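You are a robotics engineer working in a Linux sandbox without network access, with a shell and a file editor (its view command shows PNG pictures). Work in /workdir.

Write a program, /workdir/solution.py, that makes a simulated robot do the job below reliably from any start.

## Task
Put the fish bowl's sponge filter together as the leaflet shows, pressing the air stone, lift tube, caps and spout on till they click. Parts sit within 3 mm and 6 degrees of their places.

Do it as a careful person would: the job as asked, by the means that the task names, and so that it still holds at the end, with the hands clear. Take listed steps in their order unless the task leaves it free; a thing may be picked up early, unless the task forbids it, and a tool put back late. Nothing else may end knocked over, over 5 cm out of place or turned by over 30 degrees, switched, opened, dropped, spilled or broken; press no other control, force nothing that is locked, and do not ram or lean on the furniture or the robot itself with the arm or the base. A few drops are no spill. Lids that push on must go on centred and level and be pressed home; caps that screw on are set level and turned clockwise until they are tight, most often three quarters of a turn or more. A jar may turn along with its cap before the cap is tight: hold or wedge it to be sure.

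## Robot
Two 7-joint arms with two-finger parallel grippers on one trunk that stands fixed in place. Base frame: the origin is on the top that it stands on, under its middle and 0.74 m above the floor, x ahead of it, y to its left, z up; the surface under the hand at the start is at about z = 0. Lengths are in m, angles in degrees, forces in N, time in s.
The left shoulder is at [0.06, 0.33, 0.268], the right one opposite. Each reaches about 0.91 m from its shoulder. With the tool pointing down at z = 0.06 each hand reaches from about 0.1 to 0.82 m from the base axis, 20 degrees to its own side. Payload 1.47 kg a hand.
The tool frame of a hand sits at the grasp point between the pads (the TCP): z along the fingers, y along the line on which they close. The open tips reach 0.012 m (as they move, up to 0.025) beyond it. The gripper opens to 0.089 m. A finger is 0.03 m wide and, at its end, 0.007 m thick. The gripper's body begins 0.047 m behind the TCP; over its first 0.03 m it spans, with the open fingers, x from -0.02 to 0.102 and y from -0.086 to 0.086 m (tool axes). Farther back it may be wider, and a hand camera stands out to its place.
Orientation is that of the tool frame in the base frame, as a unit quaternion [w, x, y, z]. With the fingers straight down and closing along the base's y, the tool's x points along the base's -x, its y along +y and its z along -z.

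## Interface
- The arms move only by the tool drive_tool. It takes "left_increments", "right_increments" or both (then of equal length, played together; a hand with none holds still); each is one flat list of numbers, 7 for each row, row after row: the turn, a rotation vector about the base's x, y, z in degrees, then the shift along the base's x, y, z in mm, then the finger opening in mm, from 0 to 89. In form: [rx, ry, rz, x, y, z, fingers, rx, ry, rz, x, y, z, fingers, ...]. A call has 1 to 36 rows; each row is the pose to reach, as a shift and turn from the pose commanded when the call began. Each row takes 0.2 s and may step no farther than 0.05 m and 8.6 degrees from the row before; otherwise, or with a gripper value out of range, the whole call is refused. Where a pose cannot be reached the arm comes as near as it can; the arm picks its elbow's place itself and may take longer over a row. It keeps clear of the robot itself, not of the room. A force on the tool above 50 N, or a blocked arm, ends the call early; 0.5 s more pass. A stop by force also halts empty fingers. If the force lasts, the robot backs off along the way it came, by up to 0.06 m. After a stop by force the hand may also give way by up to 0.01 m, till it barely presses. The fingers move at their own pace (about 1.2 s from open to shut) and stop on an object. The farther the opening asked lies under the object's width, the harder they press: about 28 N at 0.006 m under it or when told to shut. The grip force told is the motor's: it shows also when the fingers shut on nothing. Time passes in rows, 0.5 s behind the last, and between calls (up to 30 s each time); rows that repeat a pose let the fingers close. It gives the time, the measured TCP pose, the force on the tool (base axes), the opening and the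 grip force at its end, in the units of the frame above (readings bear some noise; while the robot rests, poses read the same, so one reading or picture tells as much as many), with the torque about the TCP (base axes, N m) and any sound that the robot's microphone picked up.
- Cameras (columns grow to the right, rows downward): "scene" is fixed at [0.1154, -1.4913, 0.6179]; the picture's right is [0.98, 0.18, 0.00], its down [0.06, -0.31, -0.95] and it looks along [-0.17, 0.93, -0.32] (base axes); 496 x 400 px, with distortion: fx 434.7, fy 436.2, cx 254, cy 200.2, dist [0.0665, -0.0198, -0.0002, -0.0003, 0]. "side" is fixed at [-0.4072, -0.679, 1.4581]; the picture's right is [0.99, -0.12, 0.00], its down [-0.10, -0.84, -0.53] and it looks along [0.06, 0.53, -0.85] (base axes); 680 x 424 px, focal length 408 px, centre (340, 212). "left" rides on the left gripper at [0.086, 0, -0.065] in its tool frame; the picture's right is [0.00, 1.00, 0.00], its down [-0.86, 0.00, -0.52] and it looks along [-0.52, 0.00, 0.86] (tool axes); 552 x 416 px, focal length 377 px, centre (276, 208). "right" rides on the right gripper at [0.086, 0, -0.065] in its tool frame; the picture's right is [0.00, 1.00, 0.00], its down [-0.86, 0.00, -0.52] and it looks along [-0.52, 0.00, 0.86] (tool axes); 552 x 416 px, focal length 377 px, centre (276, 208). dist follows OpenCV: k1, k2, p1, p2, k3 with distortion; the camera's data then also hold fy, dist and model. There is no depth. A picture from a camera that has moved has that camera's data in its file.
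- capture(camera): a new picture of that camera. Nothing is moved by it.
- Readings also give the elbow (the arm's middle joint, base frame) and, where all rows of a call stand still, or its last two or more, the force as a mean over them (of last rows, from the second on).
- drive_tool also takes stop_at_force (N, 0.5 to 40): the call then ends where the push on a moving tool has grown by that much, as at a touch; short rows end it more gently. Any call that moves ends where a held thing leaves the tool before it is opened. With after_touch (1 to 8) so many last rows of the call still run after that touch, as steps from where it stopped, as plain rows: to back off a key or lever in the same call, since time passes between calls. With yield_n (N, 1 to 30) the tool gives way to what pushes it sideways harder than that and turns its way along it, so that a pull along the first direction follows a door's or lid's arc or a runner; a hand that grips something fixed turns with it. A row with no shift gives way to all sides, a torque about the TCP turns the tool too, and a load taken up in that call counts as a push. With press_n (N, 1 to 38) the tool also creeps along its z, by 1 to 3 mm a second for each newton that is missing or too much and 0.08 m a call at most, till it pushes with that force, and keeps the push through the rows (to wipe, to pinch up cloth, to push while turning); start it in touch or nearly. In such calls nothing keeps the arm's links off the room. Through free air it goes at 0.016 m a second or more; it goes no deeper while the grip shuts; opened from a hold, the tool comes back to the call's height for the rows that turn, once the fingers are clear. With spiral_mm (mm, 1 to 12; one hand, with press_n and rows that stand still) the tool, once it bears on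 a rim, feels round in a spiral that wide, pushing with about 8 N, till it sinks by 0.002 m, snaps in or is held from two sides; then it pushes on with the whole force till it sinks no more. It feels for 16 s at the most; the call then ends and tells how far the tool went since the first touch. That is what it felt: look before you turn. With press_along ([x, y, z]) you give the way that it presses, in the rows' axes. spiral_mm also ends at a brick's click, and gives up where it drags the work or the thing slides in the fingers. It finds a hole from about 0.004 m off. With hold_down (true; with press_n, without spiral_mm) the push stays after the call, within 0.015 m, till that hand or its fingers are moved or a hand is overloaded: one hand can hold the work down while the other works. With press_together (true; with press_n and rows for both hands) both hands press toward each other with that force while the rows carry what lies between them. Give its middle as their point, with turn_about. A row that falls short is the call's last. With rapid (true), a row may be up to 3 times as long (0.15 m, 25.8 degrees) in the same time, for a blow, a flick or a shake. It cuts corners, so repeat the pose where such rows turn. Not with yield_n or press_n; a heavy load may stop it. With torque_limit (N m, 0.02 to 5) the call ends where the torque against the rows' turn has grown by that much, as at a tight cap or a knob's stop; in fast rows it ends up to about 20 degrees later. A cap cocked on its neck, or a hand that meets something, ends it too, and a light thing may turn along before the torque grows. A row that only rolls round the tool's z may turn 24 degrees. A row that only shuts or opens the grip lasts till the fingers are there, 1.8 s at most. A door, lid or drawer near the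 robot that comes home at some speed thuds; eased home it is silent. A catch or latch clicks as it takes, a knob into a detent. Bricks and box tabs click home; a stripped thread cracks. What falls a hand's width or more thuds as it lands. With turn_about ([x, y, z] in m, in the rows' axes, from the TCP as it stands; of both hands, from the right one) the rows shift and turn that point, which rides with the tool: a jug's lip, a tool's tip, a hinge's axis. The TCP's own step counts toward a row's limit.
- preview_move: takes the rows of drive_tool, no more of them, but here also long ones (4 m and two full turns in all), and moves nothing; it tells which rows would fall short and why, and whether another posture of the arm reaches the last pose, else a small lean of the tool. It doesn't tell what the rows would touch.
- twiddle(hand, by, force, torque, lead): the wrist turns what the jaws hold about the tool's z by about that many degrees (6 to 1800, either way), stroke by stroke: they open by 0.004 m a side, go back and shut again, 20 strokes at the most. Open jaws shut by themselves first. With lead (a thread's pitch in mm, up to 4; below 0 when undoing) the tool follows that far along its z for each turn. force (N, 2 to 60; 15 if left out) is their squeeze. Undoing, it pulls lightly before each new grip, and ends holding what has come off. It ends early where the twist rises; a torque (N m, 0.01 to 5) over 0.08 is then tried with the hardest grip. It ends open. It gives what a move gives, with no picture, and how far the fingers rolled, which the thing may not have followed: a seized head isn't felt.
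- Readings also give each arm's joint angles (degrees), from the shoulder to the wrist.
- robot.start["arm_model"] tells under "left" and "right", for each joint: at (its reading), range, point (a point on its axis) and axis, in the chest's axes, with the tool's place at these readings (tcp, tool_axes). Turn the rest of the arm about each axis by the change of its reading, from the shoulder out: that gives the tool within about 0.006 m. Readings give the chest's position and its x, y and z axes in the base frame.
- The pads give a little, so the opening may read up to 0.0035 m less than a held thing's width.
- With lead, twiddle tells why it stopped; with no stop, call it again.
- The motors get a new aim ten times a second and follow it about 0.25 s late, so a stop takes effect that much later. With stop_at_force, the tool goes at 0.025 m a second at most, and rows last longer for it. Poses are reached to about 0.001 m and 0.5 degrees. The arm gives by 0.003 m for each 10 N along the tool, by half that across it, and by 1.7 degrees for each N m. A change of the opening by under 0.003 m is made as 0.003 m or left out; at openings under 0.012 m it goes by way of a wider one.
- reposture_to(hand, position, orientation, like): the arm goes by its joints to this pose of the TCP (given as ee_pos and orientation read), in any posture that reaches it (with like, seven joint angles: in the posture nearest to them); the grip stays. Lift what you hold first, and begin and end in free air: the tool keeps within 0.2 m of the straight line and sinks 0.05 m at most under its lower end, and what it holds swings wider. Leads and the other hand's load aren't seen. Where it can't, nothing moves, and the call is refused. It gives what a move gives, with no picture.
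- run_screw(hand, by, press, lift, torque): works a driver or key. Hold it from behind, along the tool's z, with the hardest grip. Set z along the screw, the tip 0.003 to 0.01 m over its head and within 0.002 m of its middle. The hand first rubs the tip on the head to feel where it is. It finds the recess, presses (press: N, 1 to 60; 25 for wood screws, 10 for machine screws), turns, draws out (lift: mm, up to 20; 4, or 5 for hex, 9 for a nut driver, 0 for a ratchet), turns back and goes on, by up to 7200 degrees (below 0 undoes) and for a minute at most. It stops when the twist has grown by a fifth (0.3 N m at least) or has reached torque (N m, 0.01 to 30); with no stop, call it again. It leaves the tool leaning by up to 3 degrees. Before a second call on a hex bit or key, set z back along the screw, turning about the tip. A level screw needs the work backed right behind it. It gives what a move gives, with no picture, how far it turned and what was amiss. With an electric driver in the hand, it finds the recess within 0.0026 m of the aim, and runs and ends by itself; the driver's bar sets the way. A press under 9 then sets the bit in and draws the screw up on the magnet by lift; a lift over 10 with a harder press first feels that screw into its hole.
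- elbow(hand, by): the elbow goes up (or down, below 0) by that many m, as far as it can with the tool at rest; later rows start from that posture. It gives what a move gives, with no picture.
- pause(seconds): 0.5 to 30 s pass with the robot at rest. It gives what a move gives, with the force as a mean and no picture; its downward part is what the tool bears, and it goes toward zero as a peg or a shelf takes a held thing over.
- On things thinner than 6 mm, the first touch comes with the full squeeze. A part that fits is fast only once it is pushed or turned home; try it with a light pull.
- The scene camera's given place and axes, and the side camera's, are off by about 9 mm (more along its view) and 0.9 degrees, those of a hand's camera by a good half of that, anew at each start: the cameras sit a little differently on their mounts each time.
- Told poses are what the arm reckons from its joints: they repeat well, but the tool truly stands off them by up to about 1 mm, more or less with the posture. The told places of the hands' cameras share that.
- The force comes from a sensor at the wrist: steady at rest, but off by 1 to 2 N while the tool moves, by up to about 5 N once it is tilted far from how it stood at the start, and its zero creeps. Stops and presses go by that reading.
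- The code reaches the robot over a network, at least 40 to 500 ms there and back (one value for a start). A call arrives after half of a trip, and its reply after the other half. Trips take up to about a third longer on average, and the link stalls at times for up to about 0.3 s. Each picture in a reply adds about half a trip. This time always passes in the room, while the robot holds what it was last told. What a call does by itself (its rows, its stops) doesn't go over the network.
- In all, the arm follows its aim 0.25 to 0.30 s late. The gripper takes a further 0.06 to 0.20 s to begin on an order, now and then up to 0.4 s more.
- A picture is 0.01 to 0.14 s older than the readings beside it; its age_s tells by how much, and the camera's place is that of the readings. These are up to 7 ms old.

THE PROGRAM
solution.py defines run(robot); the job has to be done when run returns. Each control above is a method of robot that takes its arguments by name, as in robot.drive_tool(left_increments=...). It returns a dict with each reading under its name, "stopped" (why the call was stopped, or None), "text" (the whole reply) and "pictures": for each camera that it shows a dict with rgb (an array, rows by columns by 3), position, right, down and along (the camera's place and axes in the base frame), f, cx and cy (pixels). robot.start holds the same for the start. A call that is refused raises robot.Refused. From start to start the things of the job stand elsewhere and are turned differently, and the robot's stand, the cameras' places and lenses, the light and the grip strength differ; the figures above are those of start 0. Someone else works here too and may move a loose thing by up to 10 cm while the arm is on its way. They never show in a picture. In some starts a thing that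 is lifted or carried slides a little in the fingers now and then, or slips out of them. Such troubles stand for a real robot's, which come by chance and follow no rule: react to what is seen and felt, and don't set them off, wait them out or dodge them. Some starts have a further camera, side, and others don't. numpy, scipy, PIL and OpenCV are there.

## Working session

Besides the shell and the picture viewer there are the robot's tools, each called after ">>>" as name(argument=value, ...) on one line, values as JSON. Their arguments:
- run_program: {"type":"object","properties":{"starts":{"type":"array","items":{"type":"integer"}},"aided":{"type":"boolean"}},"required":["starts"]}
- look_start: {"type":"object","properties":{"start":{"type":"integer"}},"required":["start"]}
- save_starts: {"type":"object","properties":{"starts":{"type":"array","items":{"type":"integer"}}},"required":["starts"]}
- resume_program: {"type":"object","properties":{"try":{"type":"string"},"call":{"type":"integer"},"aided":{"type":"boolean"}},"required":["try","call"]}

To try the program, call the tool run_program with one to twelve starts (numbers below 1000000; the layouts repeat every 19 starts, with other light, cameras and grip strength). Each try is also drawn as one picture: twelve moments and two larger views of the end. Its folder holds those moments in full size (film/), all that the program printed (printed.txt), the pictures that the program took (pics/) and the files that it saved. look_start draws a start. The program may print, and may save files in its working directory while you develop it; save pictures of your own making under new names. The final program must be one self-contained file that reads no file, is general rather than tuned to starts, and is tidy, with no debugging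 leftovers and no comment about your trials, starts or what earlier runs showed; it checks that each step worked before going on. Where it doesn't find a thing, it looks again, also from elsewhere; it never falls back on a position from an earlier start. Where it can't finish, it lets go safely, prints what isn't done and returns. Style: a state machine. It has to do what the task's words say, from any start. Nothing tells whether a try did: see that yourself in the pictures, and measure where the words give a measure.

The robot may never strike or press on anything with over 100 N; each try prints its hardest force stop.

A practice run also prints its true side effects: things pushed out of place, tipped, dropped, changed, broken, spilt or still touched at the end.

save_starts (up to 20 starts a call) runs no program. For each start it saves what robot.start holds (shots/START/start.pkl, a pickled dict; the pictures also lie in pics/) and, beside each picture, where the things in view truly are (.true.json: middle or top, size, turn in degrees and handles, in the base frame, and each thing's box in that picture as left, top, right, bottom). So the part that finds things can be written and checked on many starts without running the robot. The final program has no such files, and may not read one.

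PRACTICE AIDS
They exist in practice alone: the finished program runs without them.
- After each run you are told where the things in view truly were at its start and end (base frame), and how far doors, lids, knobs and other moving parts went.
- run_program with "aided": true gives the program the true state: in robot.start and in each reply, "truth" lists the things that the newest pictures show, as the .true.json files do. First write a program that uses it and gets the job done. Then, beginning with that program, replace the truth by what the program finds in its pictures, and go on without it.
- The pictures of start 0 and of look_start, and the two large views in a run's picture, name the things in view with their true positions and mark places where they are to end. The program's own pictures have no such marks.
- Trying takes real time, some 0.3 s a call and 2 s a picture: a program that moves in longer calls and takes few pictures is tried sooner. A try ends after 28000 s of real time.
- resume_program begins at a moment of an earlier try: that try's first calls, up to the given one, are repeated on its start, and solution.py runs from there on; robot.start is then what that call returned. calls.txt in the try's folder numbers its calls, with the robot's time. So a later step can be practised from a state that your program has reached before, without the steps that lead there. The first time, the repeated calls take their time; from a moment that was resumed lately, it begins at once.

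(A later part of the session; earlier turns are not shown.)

```bash
cd /workdir && for k in sponge strainer spout cap stone lift; do echo "== $k"; python3 dev/th.py '024_*' $k all | cut -c1-330; done
```

```text
== sponge
11 c r10 y-75 err [-1.  2.  1.] 0 +0.1+0.2:104 +0.2-0.4:104R -0.2-0.3:97R | -0.1-0.3:33R CHE
11 c r10 y-75 err [-0.  1.  2.] 0 +0.4+0.5:103R +0.4-0.4:96R | +0.5+0.3:32R CHE
11 f l0 y-105 err [-1.  0.  0.] 0 +0.6-0.5:105 -0.2+0.0:104R -0.3+0.6:97R | +0.1+0.3:64R CHE
11 f l0 y-105 err [-1.  1.  1.] 0 +0.8+0.1:104R +0.6+0.5:98R | +0.3+0.0:63R CHE
14 c l10 y75 err [-0.  0.  0.] 0 +0.3-0.2:104R -0.2+0.5:98R | +0.1-0.2:33R CHE
14 c l10 y75 err [-1. -1.  1.] 0 +0.8-0.6:104 -0.6-0.2:106 +0.5+0.3:104 -0.1+0.9:106 -0.4-1.9:106 +0.0-0.7:105 REC
14 c l10 y75 err [-0. -1.  0.] 2 +0.8+1.0:104 -0.7-0.2:106 -1.1-1.6:106 -0.1+1.8:105 -1.3+0.5:106 +1.6-1.3:106 REC
14 c l10 y75 err [ 0. -1.  0.] 1 +1.9-0.5:104 +0.5-1.1:104R +0.3-1.3:98R | +0.1-0.4:69R +0.4-0.4:34R CHE
14 f l0 y-105 err [0. 1. 1.] 1 -0.3-0.2:105 +0.6+0.9:105 +1.0-1.4:103R +0.8-0.5:98R | +0.6-1.2:63R CHE
14 f r0 y-105 err [0. 1. 0.] 1 +0.6+0.5:106 +0.3+0.0:106 -0.5-0.3:105 +0.8-0.6:103R +0.3-1.2:98R | +0.2-1.2:63R CHE
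16 c r10 y-106 err [0. 1. 1.] 0 -0.1+0.1:103 +0.4-0.4:105 +0.9+1.1:106 -0.3-0.6:104 +0.4+1.1:105 -0.4+0.8:104 REC
16 c r10 y-106 err [-0.  2.  1.] 2 -0.9-0.5:105 +0.7-1.1:104R +1.3-1.6:97R | +0.7-1.8:49R CHE
16 c r10 y104 err [ 0.  0. -1.] 0 +0.6+0.7:106 +0.1+0.3:107 +0.3-0.8:107 -0.7+0.1:107 +0.1+1.6:107 -0.2-1.1:107 REC
16 c r10 y104 err [-0. -1.  0.] 2 -1.9+0.9:106 +1.3-0.6:104R +1.4-0.2:96R | +1.7+0.4:33R CHE
16 f l20 y89 err [ 0. -2.  0.] 1 -0.1-0.5:106 -0.4+0.2:106 +0.3+0.4:106 +1.0-0.4:106 +0.3-1.1:106 -0.1+0.8:106 REC
16 f l20 y89 err [ 0. -2.  1.] 2 -1.6-2.1:107 -0.7-1.2:106 +1.0+0.1:106 +0.4+1.5:106 -0.8-0.1:106 -1.1+0.9:106 REC
16 f l20 y89 err [0. 0. 9.] 44 +2.1+1.2:106 +0.7-2.4:106 -0.3+1.6:106 +1.5-1.6:106 -1.0-1.0:106 +2.0+0.9:106 REC
16 f l20 y89 err [ 0.  0. 10.] 45 -1.1+0.7:106 +0.8-2.0:106 +1.5+0.7:106 -0.7-0.8:106 -1.5-0.7:106 -0.7-2.4:106 REC
16 f r10 y-91 err [0. 2. 1.] 0 +0.2-0.2:103R -0.2-0.4:98R | +0.0+0.4:63R CHE
16 f l0 y-106 err [1. 2. 1.] 0 +0.5-0.3:105 +0.1-0.2:104 -0.2+0.3:105 +1.1+0.4:104R +0.8+1.2:98R | +1.0+1.1:63R CHE
17 c r10 y-75 err [1. 1. 1.] 1 +0.2+0.2:105 -0.8-0.3:103R -0.8-0.1:97R | -0.4-0.1:32R CHE
17 c r10 y90 err [ 1. -2.  0.] 1 +0.6+0.8:104R +0.0+0.1:97R | +0.3+0.9:33R CHE
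17 f r0 y-105 err [ 1. -0.  1.] 1 -0.5+0.3:104R -0.6+0.6:97R | -0.5+0.1:63R CHE
17 f r0 y-106 err [0. 1. 2.] 1 +0.7+0.9:104 +0.7+0.7:104 +0.2-0.1:103 -0.1+0.1:104 +0.1-0.7:105 -0.8-0.1:104R -1.0-0.2:97R | -0.2+0.1:64R CHE
18 c l10 y-105 err [0. 1. 1.] 0 +0.5-0.3:104 +0.1-0.7:104 -0.3+0.5:104R -0.7+1.2:97R | +0.2+0.6:33R CHE
18 c l10 y75 err [-1. -2.  1.] 0 +0.5-0.4:103R +0.8+0.1:97R | +0.8+0.4:33R CHE
18 f l0 y-105 err [ 0. -0.  1.] 1 +0.1+0.0:98R +0.3+0.3:97R | +0.5-0.9:62R CHE
18 f l0 y-105 err [0. 0. 1.] 0 -0.3-0.9:103R +0.0-0.6:98R | +0.1-0.4:63R CHE
2 c r20 y-75 err [-1.  2.  0.] 1 -0.1+0.6:105 +0.6-0.2:104 +0.3+0.2:104R +0.3-0.6:97R | +0.1-0.3:32R CHE
2 c r20 y120 err [ 0. -0.  0.] 1 +0.5+0.4:106 -0.5-0.1:105 +0.6-0.5:105 +0.1+1.3:104 -1.0+1.0:105 -0.2-0.9:105 REC
2 c r20 y120 err [ 1. -0. -0.] 1 -1.2+0.0:106 +1.0-1.0:105 +1.6+0.8:106 +0.3-1.1:105 -1.2-1.6:106 -1.5+2.2:105 REC
2 c r20 y120 err [ 0. -0.  0.] 1 -0.2+1.4:104 +2.1+0.0:105 +0.7-1.2:105 +0.1+1.1:104R -0.2+0.5:98R | +0.0+1.4:33R CHE
2 f r0 y-105 err [-0.  1.  1.] 0 +0.2+0.2:105 -0.1-0.4:104 +0.0+1.3:102R -0.6+1.1:97R | +0.1+1.3:62R CHE
2 f l10 y90 err [ 0. -1. -0.] 1 -0.1+0.0:104R -0.5+0.5:98R | -0.3+0.7:64R CHE
6 c r10 y-75 err [-1.  2.  1.] 0 +0.1+0.1:105 +0.1-1.1:105 -0.3+0.0:105 -0.3+1.0:105 +1.0+0.6:105 +0.8+0.8:105 REC
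6 c r10 y-75 err [-0.  2.  1.] 3 -1.1-0.3:99R -1.1-0.4:97R | -0.6-0.7:88R -0.5-0.3:86R -1.0-0.3:33R CHE
6 c r10 y-76 err [-0.  2.  1.] 0 +0.1-0.3:105 -0.7+1.1:105 +0.5+0.8:105 -0.9-0.3:99R -0.8-0.5:98R | -0.7-0.6:33R CHE
7 c l10 y-105 err [0. 1. 1.] 1 +0.1+0.2:104R +0.0+0.3:98R | +0.1+0.0:33R CHE
7 c r20 y105 err [ 0. -2.  0.] 0 +0.0+0.7:105 +0.7-0.1:105 +0.7-0.1:105 -0.6-0.2:105 +0.5-1.0:105 -1.1+0.7:105 REC
7 c r20 y105 err [ 1. -1.  1.] 1 +0.0-0.3:105 +0.3+2.1:104 +0.0-1.4:106 +1.4+1.5:104R +0.8+1.2:98R | +1.0+1.6:33R CHE
7 f r10 y-90 err [0. 1. 1.] 1 +0.4+0.7:105 +0.0-0.3:105 -0.2+0.5:105 -0.2-0.1:105 +0.0-0.8:105 +1.3-0.2:104R +0.9-0.4:98R | +1.0+0.1:64R CHE
8 c l10 y-105 err [1. 1. 2.] 1 +0.1+0.0:104 -0.5-0.5:103R -0.5+0.2:97R | -0.7-0.8:32R CHE
8 c l10 y75 err [-0. -2.  1.] 0 +0.0-0.9:104 +0.1+0.4:103R +0.5+0.9:97R | +0.2+0.7:32R CHE
8 f l0 y-105 err [1. 1. 1.] 0 +0.2-0.5:105 +0.5+0.1:104 -0.2+0.1:104 +0.0+1.2:99R -0.3+1.6:96R | -0.2+1.0:64R CHE
8 f l0 y-104 err [0. 1. 1.] 0 +0.5+0.1:104 -0.6-0.6:103R -0.9+0.0:97R | -0.3-0.5:63R CHE
== strainer
11 s r0 y-90 err [0. 0. 0.] 0 -0.3+1.1:33 +0.1+0.1:33 +0.1-0.8:33 -1.4-0.2:33 +0.9+0.8:32 -0.6-0.2:32 +1.7-0.9:33 -0.7-1.1:33 +1.7+0.3:33 -0.5+1.6:32 +0.6-0.4:32 -1.3+0.8:33 REC
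11 s r0 y-90 err [0. 1. 1.] 2 +0.4-1.1:32 +1.1+2.4:26 | +0.7+2.3:15 CHE
11 s r10 y90 err [-0. -0.  0.] 1 -0.4-0.2:33 +1.1+0.9:26 | +1.1+0.7:15 CHE
14 s l0 y-90 err [-0.  0.  1.] 0 +0.8-0.3:32 -0.1+0.2:33 -0.2-0.9:33 +0.3+0.6:32 -0.8-0.3:32 -1.0+0.8:33 +0.6+1.2:32 +0.3-1.7:32 -0.3+1.1:32 -1.1-1.5:32 +1.4-0.8:26 | +1.6-0.9:14 CHE
14 s l0 y90 err [-1. -0.  1.] 0 +0.6-0.1:26 | +0.3-0.4:15 CHE
16 s r0 y-91 err [ 0. -0.  0.] 1 +0.5-0.1:33 -0.4+0.8:32 -0.2-1.1:32 -0.4+0.6:32 -0.8+0.3:32 +1.1+1.6:32 +0.8-0.8:33 -0.8-0.9:33 +0.7+0.6:33 +0.5+2.3:33 +0.8-1.9:32 -0.2+2.1:32 REC
16 s r0 y-91 err [-0.  3. -0.] 4 +1.6+0.4:33 -1.7+0.0:33 -0.8-1.9:34 +0.2+0.1:33 -1.4+1.0:33 +2.2-0.5:33 -0.8+3.3:33 +0.1-2.1:34 -0.6+2.2:33 -1.3-0.8:34 +0.1+1.3:33 +1.7-0.8:33 REC
16 s r0 y-91 err [ 1.  3. -0.] 6 -0.1-0.5:33 +2.5+0.5:33 -1.1+2.5:33 -3.0-0.6:33 +1.1-2.2:34 -1.0-3.1:34 -1.6-1.5:33 +2.2+0.8:33 -1.8+1.1:33 -0.5-0.7:33 -0.3-2.8:33 +2.4+2.5:33 S+0.3+1.4:31 REC
16 s r0 y-91 err [0. 0. 2.] 1 +0.0+1.0:26 | +0.8+1.4:13 CHE
16 s r0 y104 err [-0. -0.  1.] 0 +0.3+0.1:32 -0.4-0.5:32 +0.3+1.0:32 +0.9-0.8:32 +0.0+0.9:32 -0.8-0.2:32 +0.4-1.2:32 +0.3+0.8:32 -0.8+0.4:32 +1.7+0.7:27 | +2.1+1.2:14 CHE
17 s r0 y-90 err [ 1. -0.  0.] 1 -0.7+0.6:26 | -0.7+0.8:15 CHE
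17 s r10 y90 err [ 0. -2.  1.] 0 +0.4+0.0:32 +0.5+0.0:32 +0.1+1.3:26 | +0.0+1.2:14 CHE
18 s l0 y-90 err [ 0. -2.  0.] 0 +0.2-0.3:33 +0.4+0.7:32 -0.5+0.0:32 -0.4-1.6:32 +0.0+1.6:26 | +0.3+0.8:14 CHE
18 s l0 y90 err [-1. -0.  1.] 1 +1.1+0.3:28 | +1.2+0.0:15 CHE
2 s r0 y-90 err [-0.  2.  0.] 1 -0.5-0.2:27 | -0.2+0.3:15 CHE
2 s r0 y-105 err [0. 1. 0.] 0 +0.5+0.4:33 -0.7+0.0:31 -0.6-0.1:27 | -0.4-0.1:15 CHE
6 s r0 y-91 err [0. 2. 0.] 0 +0.7+0.4:32 -1.0-0.1:32 -1.1-0.5:27 | -0.9-0.4:15 CHE
6 s r0 y89 err [0. 0. 0.] 0 -0.2+0.5:32 -0.2-0.5:32 +0.9+0.7:32 +1.2-0.5:32 -0.7+0.0:32 -0.1-1.8:32 -0.1+2.3:26 | +0.0+1.7:14 CHE
7 s r0 y-90 err [-0. -0. -0.] 1 +1.4+0.6:26 | +1.3+0.7:15 CHE
7 s r10 y90 err [ 0. -1.  0.] 1 +0.7+0.3:32 -0.1-0.3:32 -0.8+0.6:32 +0.9-1.6:32 +0.1-1.2:32 +0.3+1.4:32 -0.5-0.3:32 -0.2-1.1:32 +0.9-0.4:26 | +1.0-0.8:14 CHE
8 s l0 y-90 err [1. 2. 2.] 0 -0.5-1.0:26 | -0.4-1.2:14 CHE
8 s l0 y-105 err [0. 0. 1.] 0 -0.7-0.5:30 +0.5+0.5:32 -0.2-0.8:26 | -0.3-0.8:14 CHE
== spout
11 s l0 y180 err [-10.   0.  -0.] 1 +0.0+0.7:132 -0.2-0.3:131 +0.6-0.8:132 -1.4-0.4:132 +1.2+0.8:131 -0.8+0.9:132 +1.0-0.4:132 -0.1-1.0:132 -1.3+0.0:132 +0.7+1.2:131 +1.3+0.2:132 -1.9-1.1:132 REC
11 s l0 y180 err [-10.   0.  -1.] 1 +0.2-2.2:132 -1.1+0.9:132 +0.0-0.1:132 +0.3-1.3:132 +0.3+1.1:131 -1.2-1.9:132 +3.2-1.1:132 +2.2+0.3:132 -1.9+0.3:132 +1.9-1.0:132 -0.1+1.4:131 +1.7+1.2:131 REC
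11 s l0 y180 err [-10.   0.  -1.] 1 -0.9-0.4:132 -0.3+1.3:131 -1.6+1.4:131 -2.6-0.4:132 +0.5+2.3:129 +0.9-2.0:132 +0.1-1.5:132 +3.3+0.2:132 -0.6+2.2:130 +2.0+1.7:131 -2.5+1.3:131 -0.6-2.0:132 S+1.3+2.8:125 | +0.9+2.4:125 CHE
14 s r45 y-90 err [-9. -2. -0.] 0 +0.6+0.3:126 | +1.2+0.5:125 CHE
16 s r25 y-1 err [-8. -1. -0.] 1 +0.2-0.3:126 | +0.4+0.3:125 CHE
17 s r5 y-0 err [-8. -0. -0.] 0 -0.6+0.6:129 -0.2+0.2:125 | -0.5+0.4:125 CHE
18 s l0 y0 err [-9. -2. -1.] 0 +0.2+0.0:125 | +0.2-0.2:125 CHE
2 s r0 y180 err [-9.  1. -1.] 0 -0.5+1.1:125 | -0.2+1.4:125 CHE
8 s r45 y-90 err [-8. -1. -1.] 1 -0.4-0.2:125 | -0.7-0.5:125 CHE
== cap
11 c r0 y-121 err [0. 0. 1.] 0 -0.2+0.2:100 | +0.3+0.8:99 CHE
11 c l10 y60 err [-1. -0.  0.] 12 +0.4-1.4:101 | +0.5-2.3:101 CHE
14 c r0 y-104 err [0. 1. 1.] 0 +0.7+0.6:105 -0.6-0.1:99 | +0.6+0.4:99 CHE
14 c r0 y-105 err [0. 1. 0.] 0 +0.8+0.4:104 +0.2+0.1:104 +0.3-0.4:103 +0.1+0.2:104 -0.9-1.1:100 | -0.6-0.2:99 CHE
16 c r40 y104 err [-0. -0. -0.] 1 +0.3+0.5:100 | +1.0+0.9:99 CHE
16 c r20 y-76 err [-0. -1. -2.] 25 +1.1+0.3:103 | +1.3+0.7:103 +1.5+0.4:103 +1.1+0.7:102 CHE
17 c r0 y-105 err [ 1. -0.  0.] 0 -0.1+0.0:99 | +0.1+0.7:99 CHE
17 c r20 y-60 err [-0.  1.  1.] 3 +0.4+0.4:103 | +0.4+0.4:103 +0.5+1.1:103 +0.7+0.7:103 CHE
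18 c l10 y120 err [ 0. -2.  1.] 1 +0.5-0.2:99 | +1.4+0.0:99 CHE
18 c l0 y61 err [-0. -1.  1.] 3 -0.3+0.3:99 | +0.5-0.4:99 CHE
2 c r0 y-105 err [-1.  1. -0.] 0 +0.6+0.0:100 | +0.5+0.7:99 CHE
2 c l10 y75 err [ 0. -1.  0.] 0 -0.1+0.0:99 | +0.3+0.2:99 CHE
8 c r0 y-120 err [0. 1. 0.] 1 +0.4-0.3:106 +0.0+0.7:104 -0.1+0.5:103 -0.9-0.5:100 | -0.1-0.4:100 CHE
8 c r10 y-120 err [1. 1. 0.] 2 +1.3+0.2:106 +0.7+1.3:106 +0.4+0.1:105 -0.6+0.3:104 +0.4-0.2:104 -0.2+0.1:104 +0.4-0.3:104 +0.2-0.4:103 | +0.8-0.9:100 CHE
== stone
11 a l40 y45 err [-0.  0.  1.] 1 +0.2-0.1:41 | +0.3-0.1:41 CHE
14 a l40 y45 err [0. 0. 0.] 1 -0.4-0.3:42 | -0.2-0.5:42 CHE
16 a r40 y-150 err [0. 0. 0.] 3 +0.5-0.1:47 +0.0+0.5:46 +0.0-0.8:46 -0.4+0.4:46 -0.8+0.0:46 +1.1+2.0:41 | +1.3+2.1:41 CHE
17 a l40 y60 err [ 0.  0. -0.] 2 -0.4-0.2:42 | -0.4-0.4:42 CHE
18 a l40 y60 err [-0. -0. -0.] 1 -0.2-0.5:42 | -0.2-0.5:42 CHE
2 a l45 y45 err [ 1.  1. -0.] 1 -0.4-0.3:43 | -0.3-0.4:43 CHE
6 a r35 y-15 err [-0.  1. -0.] 0 -0.3-0.1:42 | -0.3+0.0:42 CHE
7 a r45 y0 err [-0.  0. -0.] 2 +0.1+0.0:43 | +0.4+0.4:42 CHE
8 a l35 y45 err [-2. -2. -0.] 1 +0.2+0.2:45 -0.1+0.2:42 | -0.1+0.2:42 CHE
== lift
11 l l0 y180 err [-1. -0. -0.] 0 +0.3-0.6:64 -0.3+1.0:58 | -0.6+1.2:39 -0.4+0.7:39 S-0.5+1.4:34 -0.2+1.7:34 CHE
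14 l l0 y-180 err [-0. -0.  0.] 0 +0.5-0.4:57 | +0.9-0.2:34 CHE
16 l r0 y180 err [-0. -0. -0.] 1 +0.3+0.4:58 | +0.2+1.1:34 CHE
17 l l0 y180 err [-0. -1.  0.] 0 -0.5+0.3:57 | -0.9+0.3:39 -0.1+0.6:38 S-1.6-0.6:30 -1.1-0.7:30 CHE
18 l l0 y-180 err [-1. -1. -0.] 1 +0.0-0.1:57 | -0.5-0.4:39 -0.1-0.6:39 S+4.6-0.8:30 +4.1-1.7:31 CHE
2 l l10 y-165 err [ 0.  0. -0.] 0 -0.1+0.5:56 | -0.1+0.4:39 +0.2+0.3:34 CHE
6 l r0 y179 err [ 1.  0. -0.] 0 -0.8+0.6:57 | -0.3+1.0:34 CHE
7 l r0 y-180 err [-1.  0.  0.] 1 -0.2-0.4:58 | -0.4+0.0:34 CHE
8 l l0 y180 err [-0. -1.  1.] 1 +0.1+0.1:58 | +0.5-0.2:34 CHE
```

```bash
cd /workdir && grep -v '^      #' runs/024_start15/log.txt | head -40 | cut -c1-200; echo ....; grep -n -A22 '^REVIEW' runs/024_start18/log.txt | grep -v '  #' | cut -c1-200 | head -60; cat dev/p1.py
```

```text
SURVEY  [t 0 call 0 pic 0 left] 
      reposture
    fit board 1 v [0, 1, 2] sup 0.70 d [1.7, -0.1, 0.0] r [0.0, 0.0, 0.1]
CALIBRATE  [t 24 call 16 pic 3 right] 
  TROUBLE the foot can't be viewed from enough sides
RECOVER  [t 32 call 22 pic 5 right] 
SURVEY  [t 32 call 22 pic 5 right] 
    fit board 1 v [5, 6, 7] sup 0.74 d [1.4, -0.1, 0.0] r [0.0, 0.0, 0.1]
CALIBRATE  [t 42 call 31 pic 8 right] 
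  TROUBLE the foot can't be viewed from enough sides
RECOVER  [t 50 call 37 pic 10 right] 
SURVEY  [t 50 call 37 pic 10 right] 
      reposture
    fit board 1 v [10, 11, 12] sup 0.72 d [1.3, -0.1, 0.0] r [0.0, 0.0, 0.1]
CALIBRATE  [t 63 call 49 pic 13 right] 
  TROUBLE the foot can't be viewed from enough sides
RECOVER  [t 71 call 55 pic 15 right] 
SURVEY  [t 71 call 55 pic 15 right] 
    fit board 1 v [15, 16, 17] sup 0.74 d [1.5, 0.1, 0.0] r [0.0, 0.0, 0.1]
CALIBRATE  [t 80 call 64 pic 18 right] 
      reposture
  TROUBLE the foot can't be viewed from enough sides
RECOVER  [t 93 call 73 pic 20 right] 
SURVEY  [t 93 call 73 pic 20 right] 
    fit board 1 v [20, 21, 22] sup 0.72 d [1.5, 0.0, 0.0] r [0.0, 0.0, 0.1]
CALIBRATE  [t 102 call 82 pic 23 right] 
      reposture
  TROUBLE the foot can't be viewed from enough sides
RECOVER  [t 116 call 91 pic 25 right] 
SURVEY  [t 116 call 91 pic 25 right] 
    fit board 1 v [25, 26, 27] sup 0.72 d [1.1, -0.1, 0.0] r [0.0, 0.0, -0.0]
CALIBRATE  [t 126 call 100 pic 28 right] 
  TROUBLE the foot can't be viewed from enough sides
RECOVER  [t 134 call 106 pic 30 right] 
SURVEY  [t 134 call 106 pic 30 right] 
      reposture
    fit board 1 v [30, 31, 32] sup 0.72 d [1.5, -0.1, 0.0] r [0.0, 0.0, 0.1]
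CALIBRATE  [t 147 call 118 pic 33 right] 
  TROUBLE the foot can't be viewed from enough sides
RECOVER  [t 154 call 124 pic 35 right] 
....
528:REVIEW  [t 867 call 479 pic 76 left] spout
529-      reposture
530-    fit foot 12 v [76, 77] sup 0.86 d [0.3, -0.6, 0.5] r [0.0, -0.0, 0.1]
531-    fit cap 1 v [76, 77] sup 0.92 d [-0.4, 0.2, 0.5] r [-0.1, -0.6, 0.0]
532-      overlap cap 0.33
533-    fit cap 1 v [76, 77] sup 0.38 d [-0.6, 0.2, -1.9] r [-0.4, -3.1, -0.0]
534-      overlap cap 0.37
535-    fit cap 1 v [76, 77] sup 0.76 d [-0.5, 0.3, 0.4] r [1.3, 2.4, 0.0]
536-      overlap cap 0.25
537-    fit cap 1 v [76, 77] sup 0.39 d [-0.5, 0.3, -3.5] r [-1.5, -1.7, 0.0]
538-      overlap cap 0.30
539-  TROUBLE the cap is no longer in its place
540-RECOVER  [t 881 call 488 pic 78 left] spout
541-SURVEY  [t 881 call 488 pic 78 left] spout
542-      reposture
543-SORT_OUT  [t 904 call 502 pic 81 right] spout
544-    fit foot 11 v [78, 79, 80] sup 0.80 d [-1.3, -0.4, -0.6] r [-0.0, -0.0, -0.2]
545-    loose []
546-CHOOSE  [t 904 call 502 pic 81 right] spout
547-SEARCH  [t 904 call 502 pic 81 right] cap
548-      reposture
549-SURVEY  [t 977 call 543 pic 93 left] cap
550-SORT_OUT  [t 995 call 554 pic 96 right] cap
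# offline planner check
exec(open('/workdir/dev/v2.py').read().split("if __name__")[0])
def nogrip(pl):
    h,s,d=pl.nudge(); raise Trouble('nudge %s lean %.0f by %s z %.0f.'%(h.name,lean(s),(d/MM).round(),s.p[2]/MM))
st=pickle.load(open(sorted(glob.glob('/workdir/shots/*/start.pkl'))[0],'rb'))
for s in map(int,sys.argv[1:]) if sys.argv[1:] else STARTS:
    L,H,b=cached(s); b.pending=[]; rig=Rig(types.SimpleNamespace(start=st)); hands=[Hand(rig,'right'),Hand(rig,'left')]; b.sorted_out=True
    for g in b.loose:
        es=[e for e in L if e['tag'] not in('survey','foot') and NAMES[e['tag'].rsplit(' ',1)[0]] is g.kind and norm(level(e['v'].camera@[0,0,.19]-g.middle))<.05]
        es=[e for e in es if e['hand']==es[-1]['hand']]
        if es:
            vs=[e['v'] for e in es]; g.pose=locate(g.kind,g.middle,vs[:2],b.things(g),b.ground,NEAR_RADII,[g])[0].pose
            if g.kind is STONE and (hollowness(g,vs) or .2)<(hollowness(g.flipped(),vs) or .2): g.pose=g.flipped().pose
        if g.kind in SPONGES+(CAP,) and g.tilt>90: g.pose=g.flipped().pose
        b.settle(g)
    act=hands[0]; print('start',s)
    for seat in leaflet_steps():
        part=min([t for t in b.loose if t.kind is seat.kind],key=lambda t:norm(t.middle-seat.pose(b.foot).p))
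        for k in range(3):
            t0=time.time()
            try: p=Planner(b,hands,act,part).plan(seat) or nogrip(Planner(b,hands,act,part))
            except Trouble as e: print('   FAIL',e,part.middle.round(3),round(part.tilt)); break
            g=p.grasp; tl=p.goal.pose@g.held.pose.inverse(); act=p.hand
            if len(sys.argv)==2 or p.cost>2 or act is hands[1]: print('  %-14s %s t%3.0f %s %s cost %.1f g%.1f w%.0f+%.0f lean %.0f/%.0f yaw %.0f/%.0f fall %.0f %.1fs'%(seat.kind.name,part.middle[:2].round(2),part.tilt,p.hand.name[0],'SEAT' if p.goal.seat else 'rest%s%d'%(p.goal.pose.p[:2].round(2),angle(p.goal.pose.axis,Z)),p.cost,g.cost,g.width/MM,(g.opening-g.width)/MM,lean(g.tool),lean(tl),lean_and_yaw(g.tool.R)[1],lean_and_yaw(tl.R)[1],p.fall/MM,time.time()-t0),flush=True)
            part.pose=p.goal.pose
            if p.goal.seat: break
        b.loose.remove(part); part.pose=seat.pose(b.foot); b.fitted.append(part)
```

```bash
cd /workdir && cat src/p3_bench.py
```

```text
# ---------------------------------------------------------------- the workplace

COARSE_RADII = (8, 5, 3, 2)
NEAR_RADII = (14, 9, 5, 3, 2, 2)
FINE_RADII = (5, 3, 2, 2)
WIDE_RADII = (45, 45, 32, 22, 14, 14, 9, 5, 3, 2, 2)


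class Bench:
    """What is known of the workplace and of the things on it."""

    def __init__(self, hands):
        self.posts = [Thing(MAST, Pose())] + [Thing(ARM_BASE, Pose(level(hand.chain.shoulder))) for hand in hands]
        self.board = Thing(BOARD, Pose([0.31, 0, 0]))
        self.leaflets, self.neighbours, self.holders = [], [], []
        self.mat = self.ground = self.foot = None
        self.loose, self.pending, self.fitted = [], [], []
        self.sorted_out = False
        self.let_downs = []

    def things(self, but=None):
        """All that can hide a part from a camera."""
        return [thing for thing in self.surroundings + self.assembly if thing is not None and thing is not but]

    def relief(self, but=None):
        return Relief(self.things(but) + self.neighbours, self.ground.heights)

    def airspace(self):
        """The relief for ways through the air, with room for what is not known or may have been moved."""
        unknown = 0.22 if self.ground is None else 0.05 if self.sorted_out else 0.115
        return Relief(self.things() + self.pending + self.neighbours, np.full(Relief.SHAPE, unknown, np.float32))

    @property
    def assembly(self):
        return [self.foot] + self.fitted

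    @property
    def surroundings(self):
        return self.posts + self.leaflets + self.holders + self.loose

    def find_furniture(self, views):
        """Finds the board, the leaflet behind it and the neighbouring kit's mat beside it."""
        hand = views[0].hand
        hand.tint = views[len(views) // 2].board_tint(self.board)
        bare = plan_view(views, "board", BOARD_TOP)
        contrast = box_sum(bare, 0.22, 0.52) - 0.9 * box_sum(bare, 0.25, 0.55)
        board = Thing(BOARD, Pose(peaks(contrast, 0.1, -1, 1)[0]))
        if fit([board], views, [], spread_of([0.02, 0.02, 0], [0, 0, 5]), NEAR_RADII) < 0.25:
            raise Trouble("the work board is not to be seen")
        self.board = board
        mat = Thing(MAT, board.pose @ Pose([0, self.mat_edge(views), 0]))
        leaflet = Thing(LEAFLET, self.leaflet_edge(views))
        self.mat, self.ground = mat, Relief([board, mat])
        self.neighbours = [Thing(OTHER_KIT, mat.pose)]
        self.leaflets = [leaflet, Thing(OTHER_LEAFLET, mat.pose @ Pose([0.125, 0.02, 0]))]

    def mat_edge(self, views):
        """How far left of the board's middle the mat begins."""
        sides = np.arange(0.26, 0.45, 0.001)
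        grid = np.array([[[x, y, BOARD_TOP] for x in np.linspace(-0.09, 0.09, 40)] for y in sides])
        share = plan_view(views, "mat", BOARD_TOP)[Relief.cells(self.board.pose @ grid)].mean(1)
        return sides[np.argmax(share > 0.4)] if share.max() > 0.4 else sides[-1]

    def leaflet_edge(self, views):
        """The pose of the leaflet's lower edge: the longest step from dark to bright behind the board."""
        light = plan_view(views, None, 0.0)
        step = np.clip(np.roll(light, -2, 0) - np.roll(light, 2, 0), 0, 0.5) * (np.roll(light, 2, 0) > 0)
        line = np.linspace(-0.21, 0.21, 70)[:, None] * Y
        poses = [self.board.pose @ Pose([x, y, 0], turn(yaw * Z)) for x in np.arange(0.114, 0.2, 0.002)
                 for y in np.arange(-0.12, 0.12, 0.006) for yaw in np.arange(-6, 6.1, 0.75)]
        edges = np.array([pose @ line for pose in poses])
        sharp = np.clip(np.roll(light, -1, 0) - np.roll(light, 1, 0), 0, 0.8)
        return poses[int((step + 0.2 * sharp)[Relief.cells(edges)].sum(1).argmax())]

    def follow_board(self, views):
        """Makes the ground agree with close views, for parts that lie by the board's edge."""
        board = Thing(BOARD, self.board.pose)
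        fit([board], views, self.things(), spread_of([0.0015, 0.0015, 0], [0, 0, 0.15]), FINE_RADII)
        self.ground = Relief([board, self.mat])

    def in_area(self, place):
        return 0.04 < place[0] < 0.65 and -0.46 < place[1] < self.mat.pose.p[1] + 0.13

    def candidates(self, kind, views, standing=False):
        """Things of a kind that the views show and that are not known yet, the likeliest first."""
        others = self.things()
        hiding = [thing for thing in others if thing.kind.colour != "board"]
        if standing:
            chart = np.mean([plan_view(views, kind.colour, z, hiding) for z in (0.04, 0.06, 0.08, 0.1)], axis=0)
            places = peaks(box_sum(chart, 0.012, 0.012), 0.025, 0.45, 5)
        else:
            chart = plan_view(views, kind.colour, BOARD_TOP + min(kind.radius, kind.length / 2), hiding)
            chart = box_sum(chart, 1.3 * kind.radius, 1.3 * kind.radius)
            places = blob_middles(chart, 0.3 * kind.radius * kind.length) + peaks(chart, 1.8 * kind.radius, 0.55, 8)
        found, tried = [], []
        for place in filter(self.in_area, places):
            if all(norm(place - other) > 0.5 * kind.radius for other in tried) and len(tried) < 12:
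                tried.append(place)
                thing, worth = locate(kind, place, views, others, self.ground, COARSE_RADII, tries=2)
                doubts = sum(other.kind is kind and norm(other.middle - thing.middle) < 0.015
                             for other in self.let_downs)
                found.append((thing, worth - 0.1 * doubts))
        return sorted(found, key=lambda result: -result[1])

    def is_vacant(self, thing):
        return all(norm(level(thing.middle - other.middle)) > 0.8 * max(thing.kind.radius, other.kind.radius)
                   for other in self.loose + self.fitted)

    def find_foot(self, views):
        known, self.foot = self.foot, None
        found = self.candidates(FOOT, views)
        if not found or found[0][1] < 0.45:
            self.foot = known
            raise Trouble("the filter's foot is not to be seen")
        self.foot = found[0][0]

    def find_loose(self, views, wanted):
        """Adds the loose parts that the views show, up to the numbers that are wanted of each kind."""
        for kinds, standing in ((TUBES, True), ((COARSE,), False), ((FINE,), False),
                                (TUBES, False), ((SPOUT,), False), ((CAP,), False), ((STONE,), False)):
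            found = [result for kind in kinds if self.count(kind) < wanted.count(kind)
                     for result in self.candidates(kind, views, standing)]
            for thing, worth in sorted(found, key=lambda result: -result[1]):
                if worth > 0.36 and self.count(thing.kind) < wanted.count(thing.kind) and self.is_vacant(thing):
                    self.loose.append(thing)

    def face_inlet(self, views):
        """Turns the foot's frame so that its x points along the air inlet."""
        darkness = []
        for side in (1, -1):
            point = self.foot.pose @ [side * 0.04, 0, 0.012]
            facing = [view for view in views if side * (view.camera.p - point) @ self.foot.pose.R[:, 0] > -0.03]
            darkness.append(np.mean([pick(view.share("dark"), view.project(point)[None, None]).item()
                                     for view in facing] or [0.5]))
        if darkness[1] > darkness[0] + 0.3:
            self.foot.pose = self.foot.pose.turned(180 * Z, self.foot.pose.p)

    def refit_assembly(self, views, hiding=(), shifts=(Pose(),)):
        """Follows the foot, with all that is on it, from guesses at its move. Tells whether it is found."""
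        best, found = 0.0, []
        for shift, (reach, turns, radii) in itertools.product(shifts, ((0.004, 3, NEAR_RADII), (0.02, 15, WIDE_RADII))):
            moved = [Thing(thing.kind, shift @ thing.pose) for thing in self.assembly]
            support = fit(moved, views, self.surroundings + list(hiding),
                          spread_of([reach, reach, 0.001], [0, 0, turns]), radii)
            if support > best:
                best, found = support, moved
            if best > 0.7:
                break
        if best < 0.45:
            return False
        for thing, new in zip(self.assembly, found):
            thing.pose = new.pose
        return True

    def find_assembly(self, views):
        """Finds the foot with all that is on it, also after it has been moved."""
        if self.refit_assembly(views):
            return
        centre = level(self.foot.pose.p)
        places = peaks(box_sum(plan_view(views, "dark", 0.025), 0.06, 0.08), 0.03, 0.3, 12)
        shifts = [Pose(place - centre).turned(yaw * Z, place) for place in places
                  if norm(place - centre) < 0.15 for yaw in (0, -20, 20, -40, 40, -60, 60)]
        if not self.refit_assembly(views, shifts=shifts):
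            raise Trouble("the filter is not to be seen")

    def settle(self, thing):
        """Takes out the little tilt and height that a fit leaves on a thing which rests on the ground."""
        axis = thing.pose.axis
        for rest in (Z, -Z) + (unit(level(axis)),) * (thing.kind is not STRAINER):
            if angle(axis, rest) < 7:
                thing.pose = thing.pose.turned(swing(axis, rest), thing.middle)
        gap = self.ground.gap(thing.corners)
        if abs(gap) < 0.0035:
            thing.pose = thing.pose.shifted(-gap * Z)

    def free_spots(self, relief):
        """Places on the bare board with the most room round them."""
        bare = (Relief([self.board]).heights > 0) & (relief.heights < BOARD_TOP + MM)
        room = room_map(~bare)
        chart = np.minimum(room, 0.04) + 0.2 * np.minimum(room_map(relief.heights > 0.05), 0.1)
        return peaks(chart * (room > 0.022), 0.07, 0, 5)

    def count(self, kind):
        return sum(thing.kind is kind for thing in self.loose)

    def note_holders(self):
        """The lift tube stands on a peg and the strainers stand in a rack; both stay as obstacles."""
        standing = [thing for thing in self.loose if thing.kind in TUBES and thing.pose.axis[2] > 0.9]
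        self.holders = [Thing(PEG, Pose(level(thing.middle) + BOARD_TOP * Z)) for thing in standing
                        if thing.kind is LIFT]
        strainers = [level(thing.middle) for thing in standing if thing.kind is STRAINER]
        if len(strainers) == 2:
            self.holders.append(Thing(RACK, Pose(np.mean(strainers, axis=0) + BOARD_TOP * Z,
                                                 turn(heading(strainers[1] - strainers[0]) * Z))))
```

```bash
cd /workdir && cat src/p2_vision.py
```

```text
# ---------------------------------------------------------------- pictures

# Colours as log(red / green), log(blue / green) and log(green), each less that of the bare board.
SHADES = [
    ("board", 0.0, 0.0, 0.05), ("board", -0.07, 0.04, -0.2), ("board", 0.08, -0.15, 0.1),
    ("table", 0.08, -0.04, -0.5), ("table", 0.03, -0.01, -1.1), ("table", 0.25, -0.4, -0.6),
    ("table", -0.05, 0.02, -0.7), ("paper", -0.06, 0.14, 0.15), ("mat", -0.37, 0.17, -0.75),
    ("dark", -0.16, 0.23, -0.5), ("dark", -0.11, 0.21, -1.0), ("dark", -0.09, 0.17, -1.9),
    ("dark", -0.15, 0.22, -0.1),
    ("blue", -0.65, 0.69, -0.4), ("blue", -0.6, 0.65, -1.2), ("pale", -0.4, 0.39, -0.05),
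    ("pale", -0.38, 0.38, -0.5), ("green", -0.8, -0.22, -0.2), ("green", -0.7, -0.2, -0.9),
    ("clear", -0.36, -0.12, -0.3), ("clear", -0.4, -0.14, -0.9),
]
BOARD_SHADE = np.array([0.08, -0.18, 5.08])
ALIKE = {"green": ("green", "clear"), "clear": ("green", "clear")}


def camera_pose(picture):
    u, _, v = np.linalg.svd(np.array([picture[key] for key in ("right", "down", "along")], float).T)
    return Pose(picture["position"], u @ v)


def pick(image, pixels, method=cv2.INTER_LINEAR):
    """Values of an image at pixel places that are given as rows by columns by 2."""
    return cv2.remap(image, np.ascontiguousarray(pixels, np.float32), None, method,
                     borderMode=cv2.BORDER_REPLICATE)


def cut_off(corners, least):
    """Points that span the part of a convex body that lies beyond a least z."""
    kept, lost = corners[corners[:, 2] >= least], corners[corners[:, 2] < least]
    spans = lost[None] - kept[:, None]
    crossings = kept[:, None] + spans * (least - kept[:, None, 2:]) / spans[..., 2:]
    return np.vstack([kept, crossings.reshape(-1, 3)])


class View:
    """A picture of a hand's camera, with where it was taken from."""

    def __init__(self, picture, hand):
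        self.hand = hand
        self.tool = camera_pose(picture) @ hand.told_mount.inverse()
        self.focal = float(picture["f"])
        self.centre = np.array([picture["cx"], picture["cy"]], float) - 0.5
        self.image = cv2.GaussianBlur(np.asarray(picture["rgb"], np.float32), (0, 0), 0.7)
        self.size = np.array(self.image.shape[1::-1])
        self.fingers = Thing(Kind("fingers", "dark", finger_solids(round(hand.width / MM, 1))), self.tool)
        self.links = Thing(Kind("links", "dark", link_solids(round(hand.width / MM))), self.tool)
        self.carried = [Thing(load.kind.pinched(hand.width, load.pose.R[1]), self.tool @ load.pose)
                        for load in [hand.load] if load]
        self.shares = {}

    @property
    def camera(self):
        return self.tool @ self.hand.mount

    def project(self, points):
        local = self.camera.inverse() @ points
        return local[..., :2] / np.maximum(local[..., 2:], 0.01) * self.focal + self.centre

    def rays(self, pixels):
        return np.c_[(pixels - self.centre) / self.focal, np.ones(len(pixels))] @ self.camera.R.T

    def shows(self, pixels, border=3):
        return ((pixels > border) & (pixels < self.size - 1 - border)).all(-1)

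    def board_tint(self, board):
        """The gains that give the bare board its usual colour in this camera."""
        grid = np.array(list(itertools.product(np.linspace(-0.1, 0.1, 30), np.linspace(-0.2, 0.2, 60), [0])))
        pixels = self.project(board.pose @ grid + BOARD_TOP * Z)
        colours = pick(self.image, pixels[self.shows(pixels)][None])[0]
        colours = colours[colours[:, 0] >= np.percentile(colours[:, 0], 45)]
        return np.exp(BOARD_SHADE[2] + np.array([BOARD_SHADE[0], 0, BOARD_SHADE[1]])) / np.median(colours, 0)

    @cached_property
    def labels(self):
        red, green, blue = cv2.split(np.log(cv2.GaussianBlur(self.image, (0, 0), 0.7) * self.hand.tint + 4))
        weights = np.array([1, 1, 0.2], np.float32)
        shade = (np.dstack([red - green, blue - green, green]) - BOARD_SHADE).astype(np.float32) * weights
        known = np.array([row[1:] for row in SHADES], np.float32) * weights
        return (shade @ known.T - (known ** 2).sum(1) / 2).argmax(-1)

    def share(self, colour):
        """How surely each pixel has this colour, from 0 to 1."""
        if colour not in self.shares:
            wanted = np.array([row[0] in ALIKE.get(colour, (colour,)) for row in SHADES], np.float32)
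            self.shares[colour] = cv2.GaussianBlur(wanted[self.labels], (0, 0), 0.7)
        return self.shares[colour]

    def mask(self, things, grow=0):
        """The pixels that things cover."""
        mask, back = np.zeros(self.image.shape[:2], np.uint8), self.camera.inverse()
        for thing in things:
            for solid in thing.kind.solids:
                points = cut_off(back @ thing.pose @ solid.corners, 0.02)
                if len(points):
                    pixels = points[:, :2] / points[:, 2:] * self.focal + self.centre
                    cv2.fillConvexPoly(mask, cv2.convexHull((pixels * 8).astype(np.int32)), 1, shift=3)
        return cv2.dilate(mask, np.ones((2 * grow + 1,) * 2, np.uint8)) > 0

    def depths(self, rays, things):
        """The depth at which each ray first meets one of the things."""
        depths = np.full(len(rays), np.inf)
        eye, lengths = self.camera.p, np.linalg.norm(rays, axis=1)
        for thing in things:
            back = thing.pose.inverse()
            origin, local = back @ eye, rays @ back.R.T
            for solid in thing.kind.solids:
                way = solid.middle - origin
                near = np.flatnonzero(way @ way - (local @ way / lengths) ** 2 < solid.radius ** 2)
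                if len(near):
                    enter, leave = solid.crossing(origin, local[near])
                    depths[near] = np.minimum(depths[near], np.where((enter < leave) & (enter > 0), enter, np.inf))
        return depths

    def contour(self, corners, spacing):
        """Points round the picture of a convex figure, with the outward normals there."""
        pixels = self.project(corners)
        ring = cv2.convexHull(pixels.astype(np.float32), returnPoints=False)[:, 0]
        ring = np.r_[ring, ring[0]]
        sides = np.diff(pixels[ring], axis=0)
        marks = np.r_[0, np.cumsum(np.linalg.norm(sides, axis=1) + 1e-9)]
        count = int(np.clip(marks[-1] / spacing, 10, 120))
        spots = (np.arange(count) + 0.5) * marks[-1] / count
        k = np.searchsorted(marks, spots) - 1
        shares = ((spots - marks[k]) / (marks[k + 1] - marks[k]))[:, None]
        points = corners[ring[k]] * (1 - shares) + corners[ring[k + 1]] * shares
        return points, sides[k][:, ::-1] * [1, -1] / (marks[k + 1] - marks[k])[:, None]

    def outline(self, thing, others):
        """The visible edges of a thing: points, normals, and which of them lie on its silhouette."""
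        eye = thing.pose.inverse() @ self.camera.p
        figures = [(solid.corners, True) for solid in thing.kind.solids]
        figures += [(rim, False) for rim in thing.kind.rims
                    if unit(eye - rim.mean(0))[2] * np.sign(rim[0, 2] - thing.kind.length / 2) > 0.3]
        pieces = [(*self.contour(thing.pose @ corners, 3.5), outer) for corners, outer in figures]
        points, normals = (np.vstack([piece[k] for piece in pieces]) for k in (0, 1))
        outer = np.concatenate([np.full(len(piece[0]), piece[2]) for piece in pieces])
        pixels, depths = self.project(points), (self.camera.inverse() @ points)[:, 2]
        beside = self.rays(pixels + np.where(outer, 1.5, 3)[:, None] * normals)
        own = self.depths(beside, [thing])
        keep = self.shows(pixels) & np.where(outer, np.isinf(own), np.abs(own - depths) < 0.008)
        for rays in (beside, self.rays(pixels - 2 * normals)):
            keep &= self.depths(rays, others) > depths - 0.003
        hand = [self.links] if thing is self.fingers else [self.links, self.fingers]
        for shift in (-3, 3):
            keep &= self.depths(self.rays(pixels + shift * normals), hand) > depths + 0.012
        return points[keep], normals[keep], outer[keep]

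    def edges(self, pixels, normals, outer, colour, radius):
        """How far along each normal the likeliest edge lies, and whether there is one."""
        steps = np.arange(-radius - 3, radius + 3.01, 0.5)
        lines = pixels[:, None] + steps[None, :, None] * normals[:, None]
        along = (normals[:, ::-1] * [1, -1])[:, None]
        profile = sum(pick(self.image, lines + k * along, cv2.INTER_CUBIC) for k in (-1, 0, 1)) / 3
        slope = np.linalg.norm((profile[:, 2:] - profile[:, :-2]) * self.hand.tint, axis=2)[:, 3:-3]
        share = pick(self.share(colour), lines)
        border = np.where(outer[:, None], (0.2 + share[:, :-10]) * (1.2 - share[:, 10:]), 1)
        peak = (slope[:, 1:-1] >= slope[:, :-2]) & (slope[:, 1:-1] >= slope[:, 2:]) & (slope[:, 1:-1] > 2.5)
        score = peak * np.sqrt(slope[:, 1:-1]) * border * np.exp(-0.5 * (steps[5:-5] / radius) ** 2)
        best, row = score.argmax(1), np.arange(len(pixels))
        before, top, after = (slope[row, best + k] for k in range(3))
        return (steps[5:-5][best] + 0.25 * (before - after) / np.minimum(before - 2 * top + after, -1e-6),
                score.max(1) > 0.3)


def fit(things, views, others, spread, radii, frame=np.eye(3), calibrate=False):
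    """Moves things as one till their edges lie on those in the views. Tells what share then do.

    The spread says how far off their pose may be, along and about the frame's axes. The edges are
    sought within each of the radii (pixels) in turn. Calibrating also corrects the camera's mount,
    with the fingers as a further mark.
    """
    hand, count = views[0].hand, 12 + 2 * len(views)
    slack = np.r_[spread[:3], np.radians(spread[3:]), np.repeat([0.012, 0.01], 3) * calibrate,
                  np.full(count - 12, 0.7 if len(views) > 1 else 0)] + 1e-7
    total, support = np.zeros(count), 0.0
    for radius in radii:
        slopes, misses, seen, pivot = [], [], 0, things[0].middle
        for k, view in enumerate(views):
            for figure in things + [view.fingers] * calibrate:
                moves = figure is not view.fingers
                hiding = [other for other in others + things + view.carried if other is not figure] * moves
                points, normals, outer = view.outline(figure, hiding)
                if len(points) < 5:
                    continue
                pixels = view.project(points) + total[12 + 2 * k:14 + 2 * k] * moves
                miss, found = view.edges(pixels, normals, outer, figure.kind.colour, radius)
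                found &= outer | (radius < 10)
                local = view.camera.inverse() @ points
                pull = np.c_[normals, -(normals * local[:, :2]).sum(1) / local[:, 2]] * view.focal / local[:, 2:]
                push = pull @ view.camera.R.T * moves
                rows = np.zeros((len(points), count))
                rows[:, :12] = np.c_[push @ frame, np.cross(points - pivot, push) @ frame,
                                     -pull, -np.cross(local, pull)]
                rows[:, 12 + 2 * k:14 + 2 * k] = normals * moves
                slopes.append(rows[found] * slack)
                misses.append(miss[found])
                seen += len(points)
        if not slopes:
            return 0.0
        slopes, misses, step = np.vstack(slopes), np.concatenate(misses), np.zeros(count)
        for width in (0.7 * radius, 0.4 * radius, 0.3 * radius):
            weighted = slopes.T / (1 + ((misses - slopes @ step) / width) ** 2) / max(1.0, width) ** 2
            step = np.linalg.solve(weighted @ slopes + np.eye(count), weighted @ misses - total / slack)
        support = float((np.abs(misses - slopes @ step) < 0.9).sum() / seen)
        step *= slack
        total += step
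        for thing in things:
            thing.pose = thing.pose.turned(frame @ np.degrees(step[3:6]), pivot).shifted(frame @ step[:3])
        if calibrate:
            hand.mount = hand.mount @ Pose(step[6:9], turn(np.degrees(step[9:12])))
    return support


def spread_of(shift, degrees):
    return np.r_[np.broadcast_to(shift, 3), np.broadcast_to(degrees, 3)].astype(float)


class Patch:
    """The pixels round a place in some views, to weigh guesses at how a thing lies there."""

    def __init__(self, kind, middle, views, others):
        self.parts = []
        reach = np.linalg.norm(kind.corners - kind.middle, axis=1).max() + 0.008
        for view in views:
            distance = norm(middle - view.camera.p)
            hiding = [other for other in others if other.kind.colour in ALIKE.get(kind.colour, (kind.colour,))
                      or (other.kind.colour != "board" and norm(other.middle - view.camera.p) < distance)]
            disc = np.zeros(view.image.shape[:2], np.uint8)
            cv2.circle(disc, view.project(middle).round().astype(int).tolist(),
                       int(1.1 * view.focal * reach / distance), 1, -1)
            valid = np.flatnonzero((disc > 0) & ~view.mask(hiding, 2) & ~view.mask([view.fingers, view.links], 5))
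            self.parts.append((view, valid, view.share(kind.colour).ravel()[valid]))

    def overlap(self, thing):
        """The pixels that both the guess and the colour cover, over those that either does."""
        both, either = 0.0, 30.0
        for view, valid, share in self.parts:
            covered = view.mask([thing]).ravel()[valid]
            both += share[covered].sum()
            either += covered.sum() + share[~covered].sum()
        return float(both / either)


def resting(kind, axes, place, ground):
    """A thing that lies on the ground in this attitude, its middle over the place."""
    thing = Thing(kind, Pose(level(place) - level(axes @ kind.middle), axes))
    thing.pose = thing.pose.shifted(-ground.gap(thing.corners) * Z)
    return thing


def attitudes(kind):
    """The ways that a thing may stand or lie."""
    if kind is FOOT:
        return [turn(yaw * Z) for yaw in range(-90, 90, 10)]
    spins = range(0, 360, 30) if kind is SPOUT else [0]
    rolls = (SPOUT_ROLL, -SPOUT_ROLL) if kind is SPOUT else [0]
    upright = [turn(spin * Z) @ turn(flip * X) for spin in spins for flip in ((0, 180) if kind is SPOUT else [0])]
    lying = [turn(yaw * Z) @ turn(90 * Y) @ turn(roll * Z)
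             for yaw in range(0, 360, 8 if kind in TUBES else 20) for roll in rolls]
    tipped = [turn(30 * toward(yaw)) for yaw in range(0, 360, 60)] if kind in (CAP, COARSE, FINE) else []
    return upright + lying + tipped


def locate(kind, place, views, others, ground, radii, guesses=(), tries=7):
    """The best fit of a thing near a place, with its worth from 0 to 1."""
    starts = [resting(kind, axes, place, ground) for axes in attitudes(kind)]
    patch = Patch(kind, np.mean([start.middle for start in starts], axis=0), views, others)
    starts.sort(key=patch.overlap, reverse=True)
    chosen = [Thing(kind, guess.pose) for guess in guesses]
    if guesses and kind.stands and kind is not SPOUT:
        chosen.append(resting(kind, np.eye(3), place, ground))
    for start in starts:
        if len(chosen) < tries and all(
                angle(start.pose.axis, other.pose.axis) > 25
                or (kind in (SPOUT, FOOT) and angle(start.pose.R[:, 0], other.pose.R[:, 0]) > 50) for other in chosen):
            chosen.append(start)
    results = []
    for thing in chosen:
        support = fit([thing], views, others, spread_of([0.02, 0.02, 0.004], [1, 1, 25] if kind is FOOT else 25), radii)
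        afloat = max(0.0, abs(ground.gap(thing.corners)) - 0.004) / 0.05
        askew = 0.06 * (7 < thing.tilt % 90 < 83)
        results.append((patch.overlap(thing) * (0.5 + 0.5 * support) - afloat - askew, thing))
    worth, thing = max(results, key=lambda result: result[0])
    return thing, worth


def hollowness(thing, views):
    """How much darker than its margin the middle of a thing's lower end looks; None if it isn't seen."""
    kind, end = thing.kind, thing.pose
    view = max(views, key=lambda view: -unit(view.camera.p - end.p) @ end.axis)
    sight = unit(view.camera.p - end.p)
    if -sight @ end.axis < 0.3:
        return None
    across = unit(np.cross(end.axis, sight))
    middles = np.array([end.p + a * across + b * np.cross(end.axis, across)
                        for a in np.linspace(-0.0007, 0.0007, 5) for b in np.linspace(-0.0012, 0.0012, 5)])
    reach = 0.55 * kind.socket + 0.45 * kind.radius
    left, middle, right = (pick(view.image, view.project(middles + side * reach * across)[None])[0].sum(1) + 10
                           for side in (-1, 0, 1))
    return float(np.log(np.minimum(left, right) / middle).max())


def plan_view(views, colour, height, hiding=()):
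    """A map of where the views see a colour at this height; with no colour, of their brightness."""
    places = Relief.places(*np.indices(Relief.SHAPE)) + height * Z
    votes, lookers = np.zeros(Relief.SHAPE, np.float32), np.zeros(Relief.SHAPE, np.float32)
    for view in views:
        pixels = view.project(places)
        hand = [view.fingers, view.links] + view.carried
        hidden = view.mask(hiding, 2) | view.mask(hand, 8 if view.hand.calibrated else 25)
        seen = view.shows(pixels) * pick((~hidden).astype(np.float32), pixels)
        votes += seen * pick(view.share(colour) if colour else np.log(view.image[..., 1] + 4), pixels)
        lookers += seen
    return np.where(lookers > 0.5, votes / np.maximum(lookers, 0.5), 0).astype(np.float32)


def box_sum(chart, length, breadth):
    """The mean of a map over a box round each cell."""
    return cv2.blur(chart, (int(breadth / Relief.CELL) | 1, int(length / Relief.CELL) | 1))


def room_map(taken):
    """How far each cell of a map is from the nearest one that is taken."""
    return cv2.distanceTransform((~taken).astype(np.uint8), cv2.DIST_L2, 3) * Relief.CELL


def peaks(chart, apart, least, most):
    """The places of a map's highest tops."""
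    chart, found = chart.copy(), []
    while len(found) < most and chart.max() > least:
        row, column = np.unravel_index(chart.argmax(), chart.shape)
        found.append(Relief.places(row, column))
        cv2.circle(chart, (int(column), int(row)), int(apart / Relief.CELL), 0, -1)
    return found


def blob_middles(chart, least_area):
    count, _, stats, middles = cv2.connectedComponentsWithStats((chart > 0.5).astype(np.uint8))
    return [Relief.places(*middles[k][::-1]) for k in range(1, count)
            if stats[k, cv2.CC_STAT_AREA] * Relief.CELL ** 2 > least_area]
```

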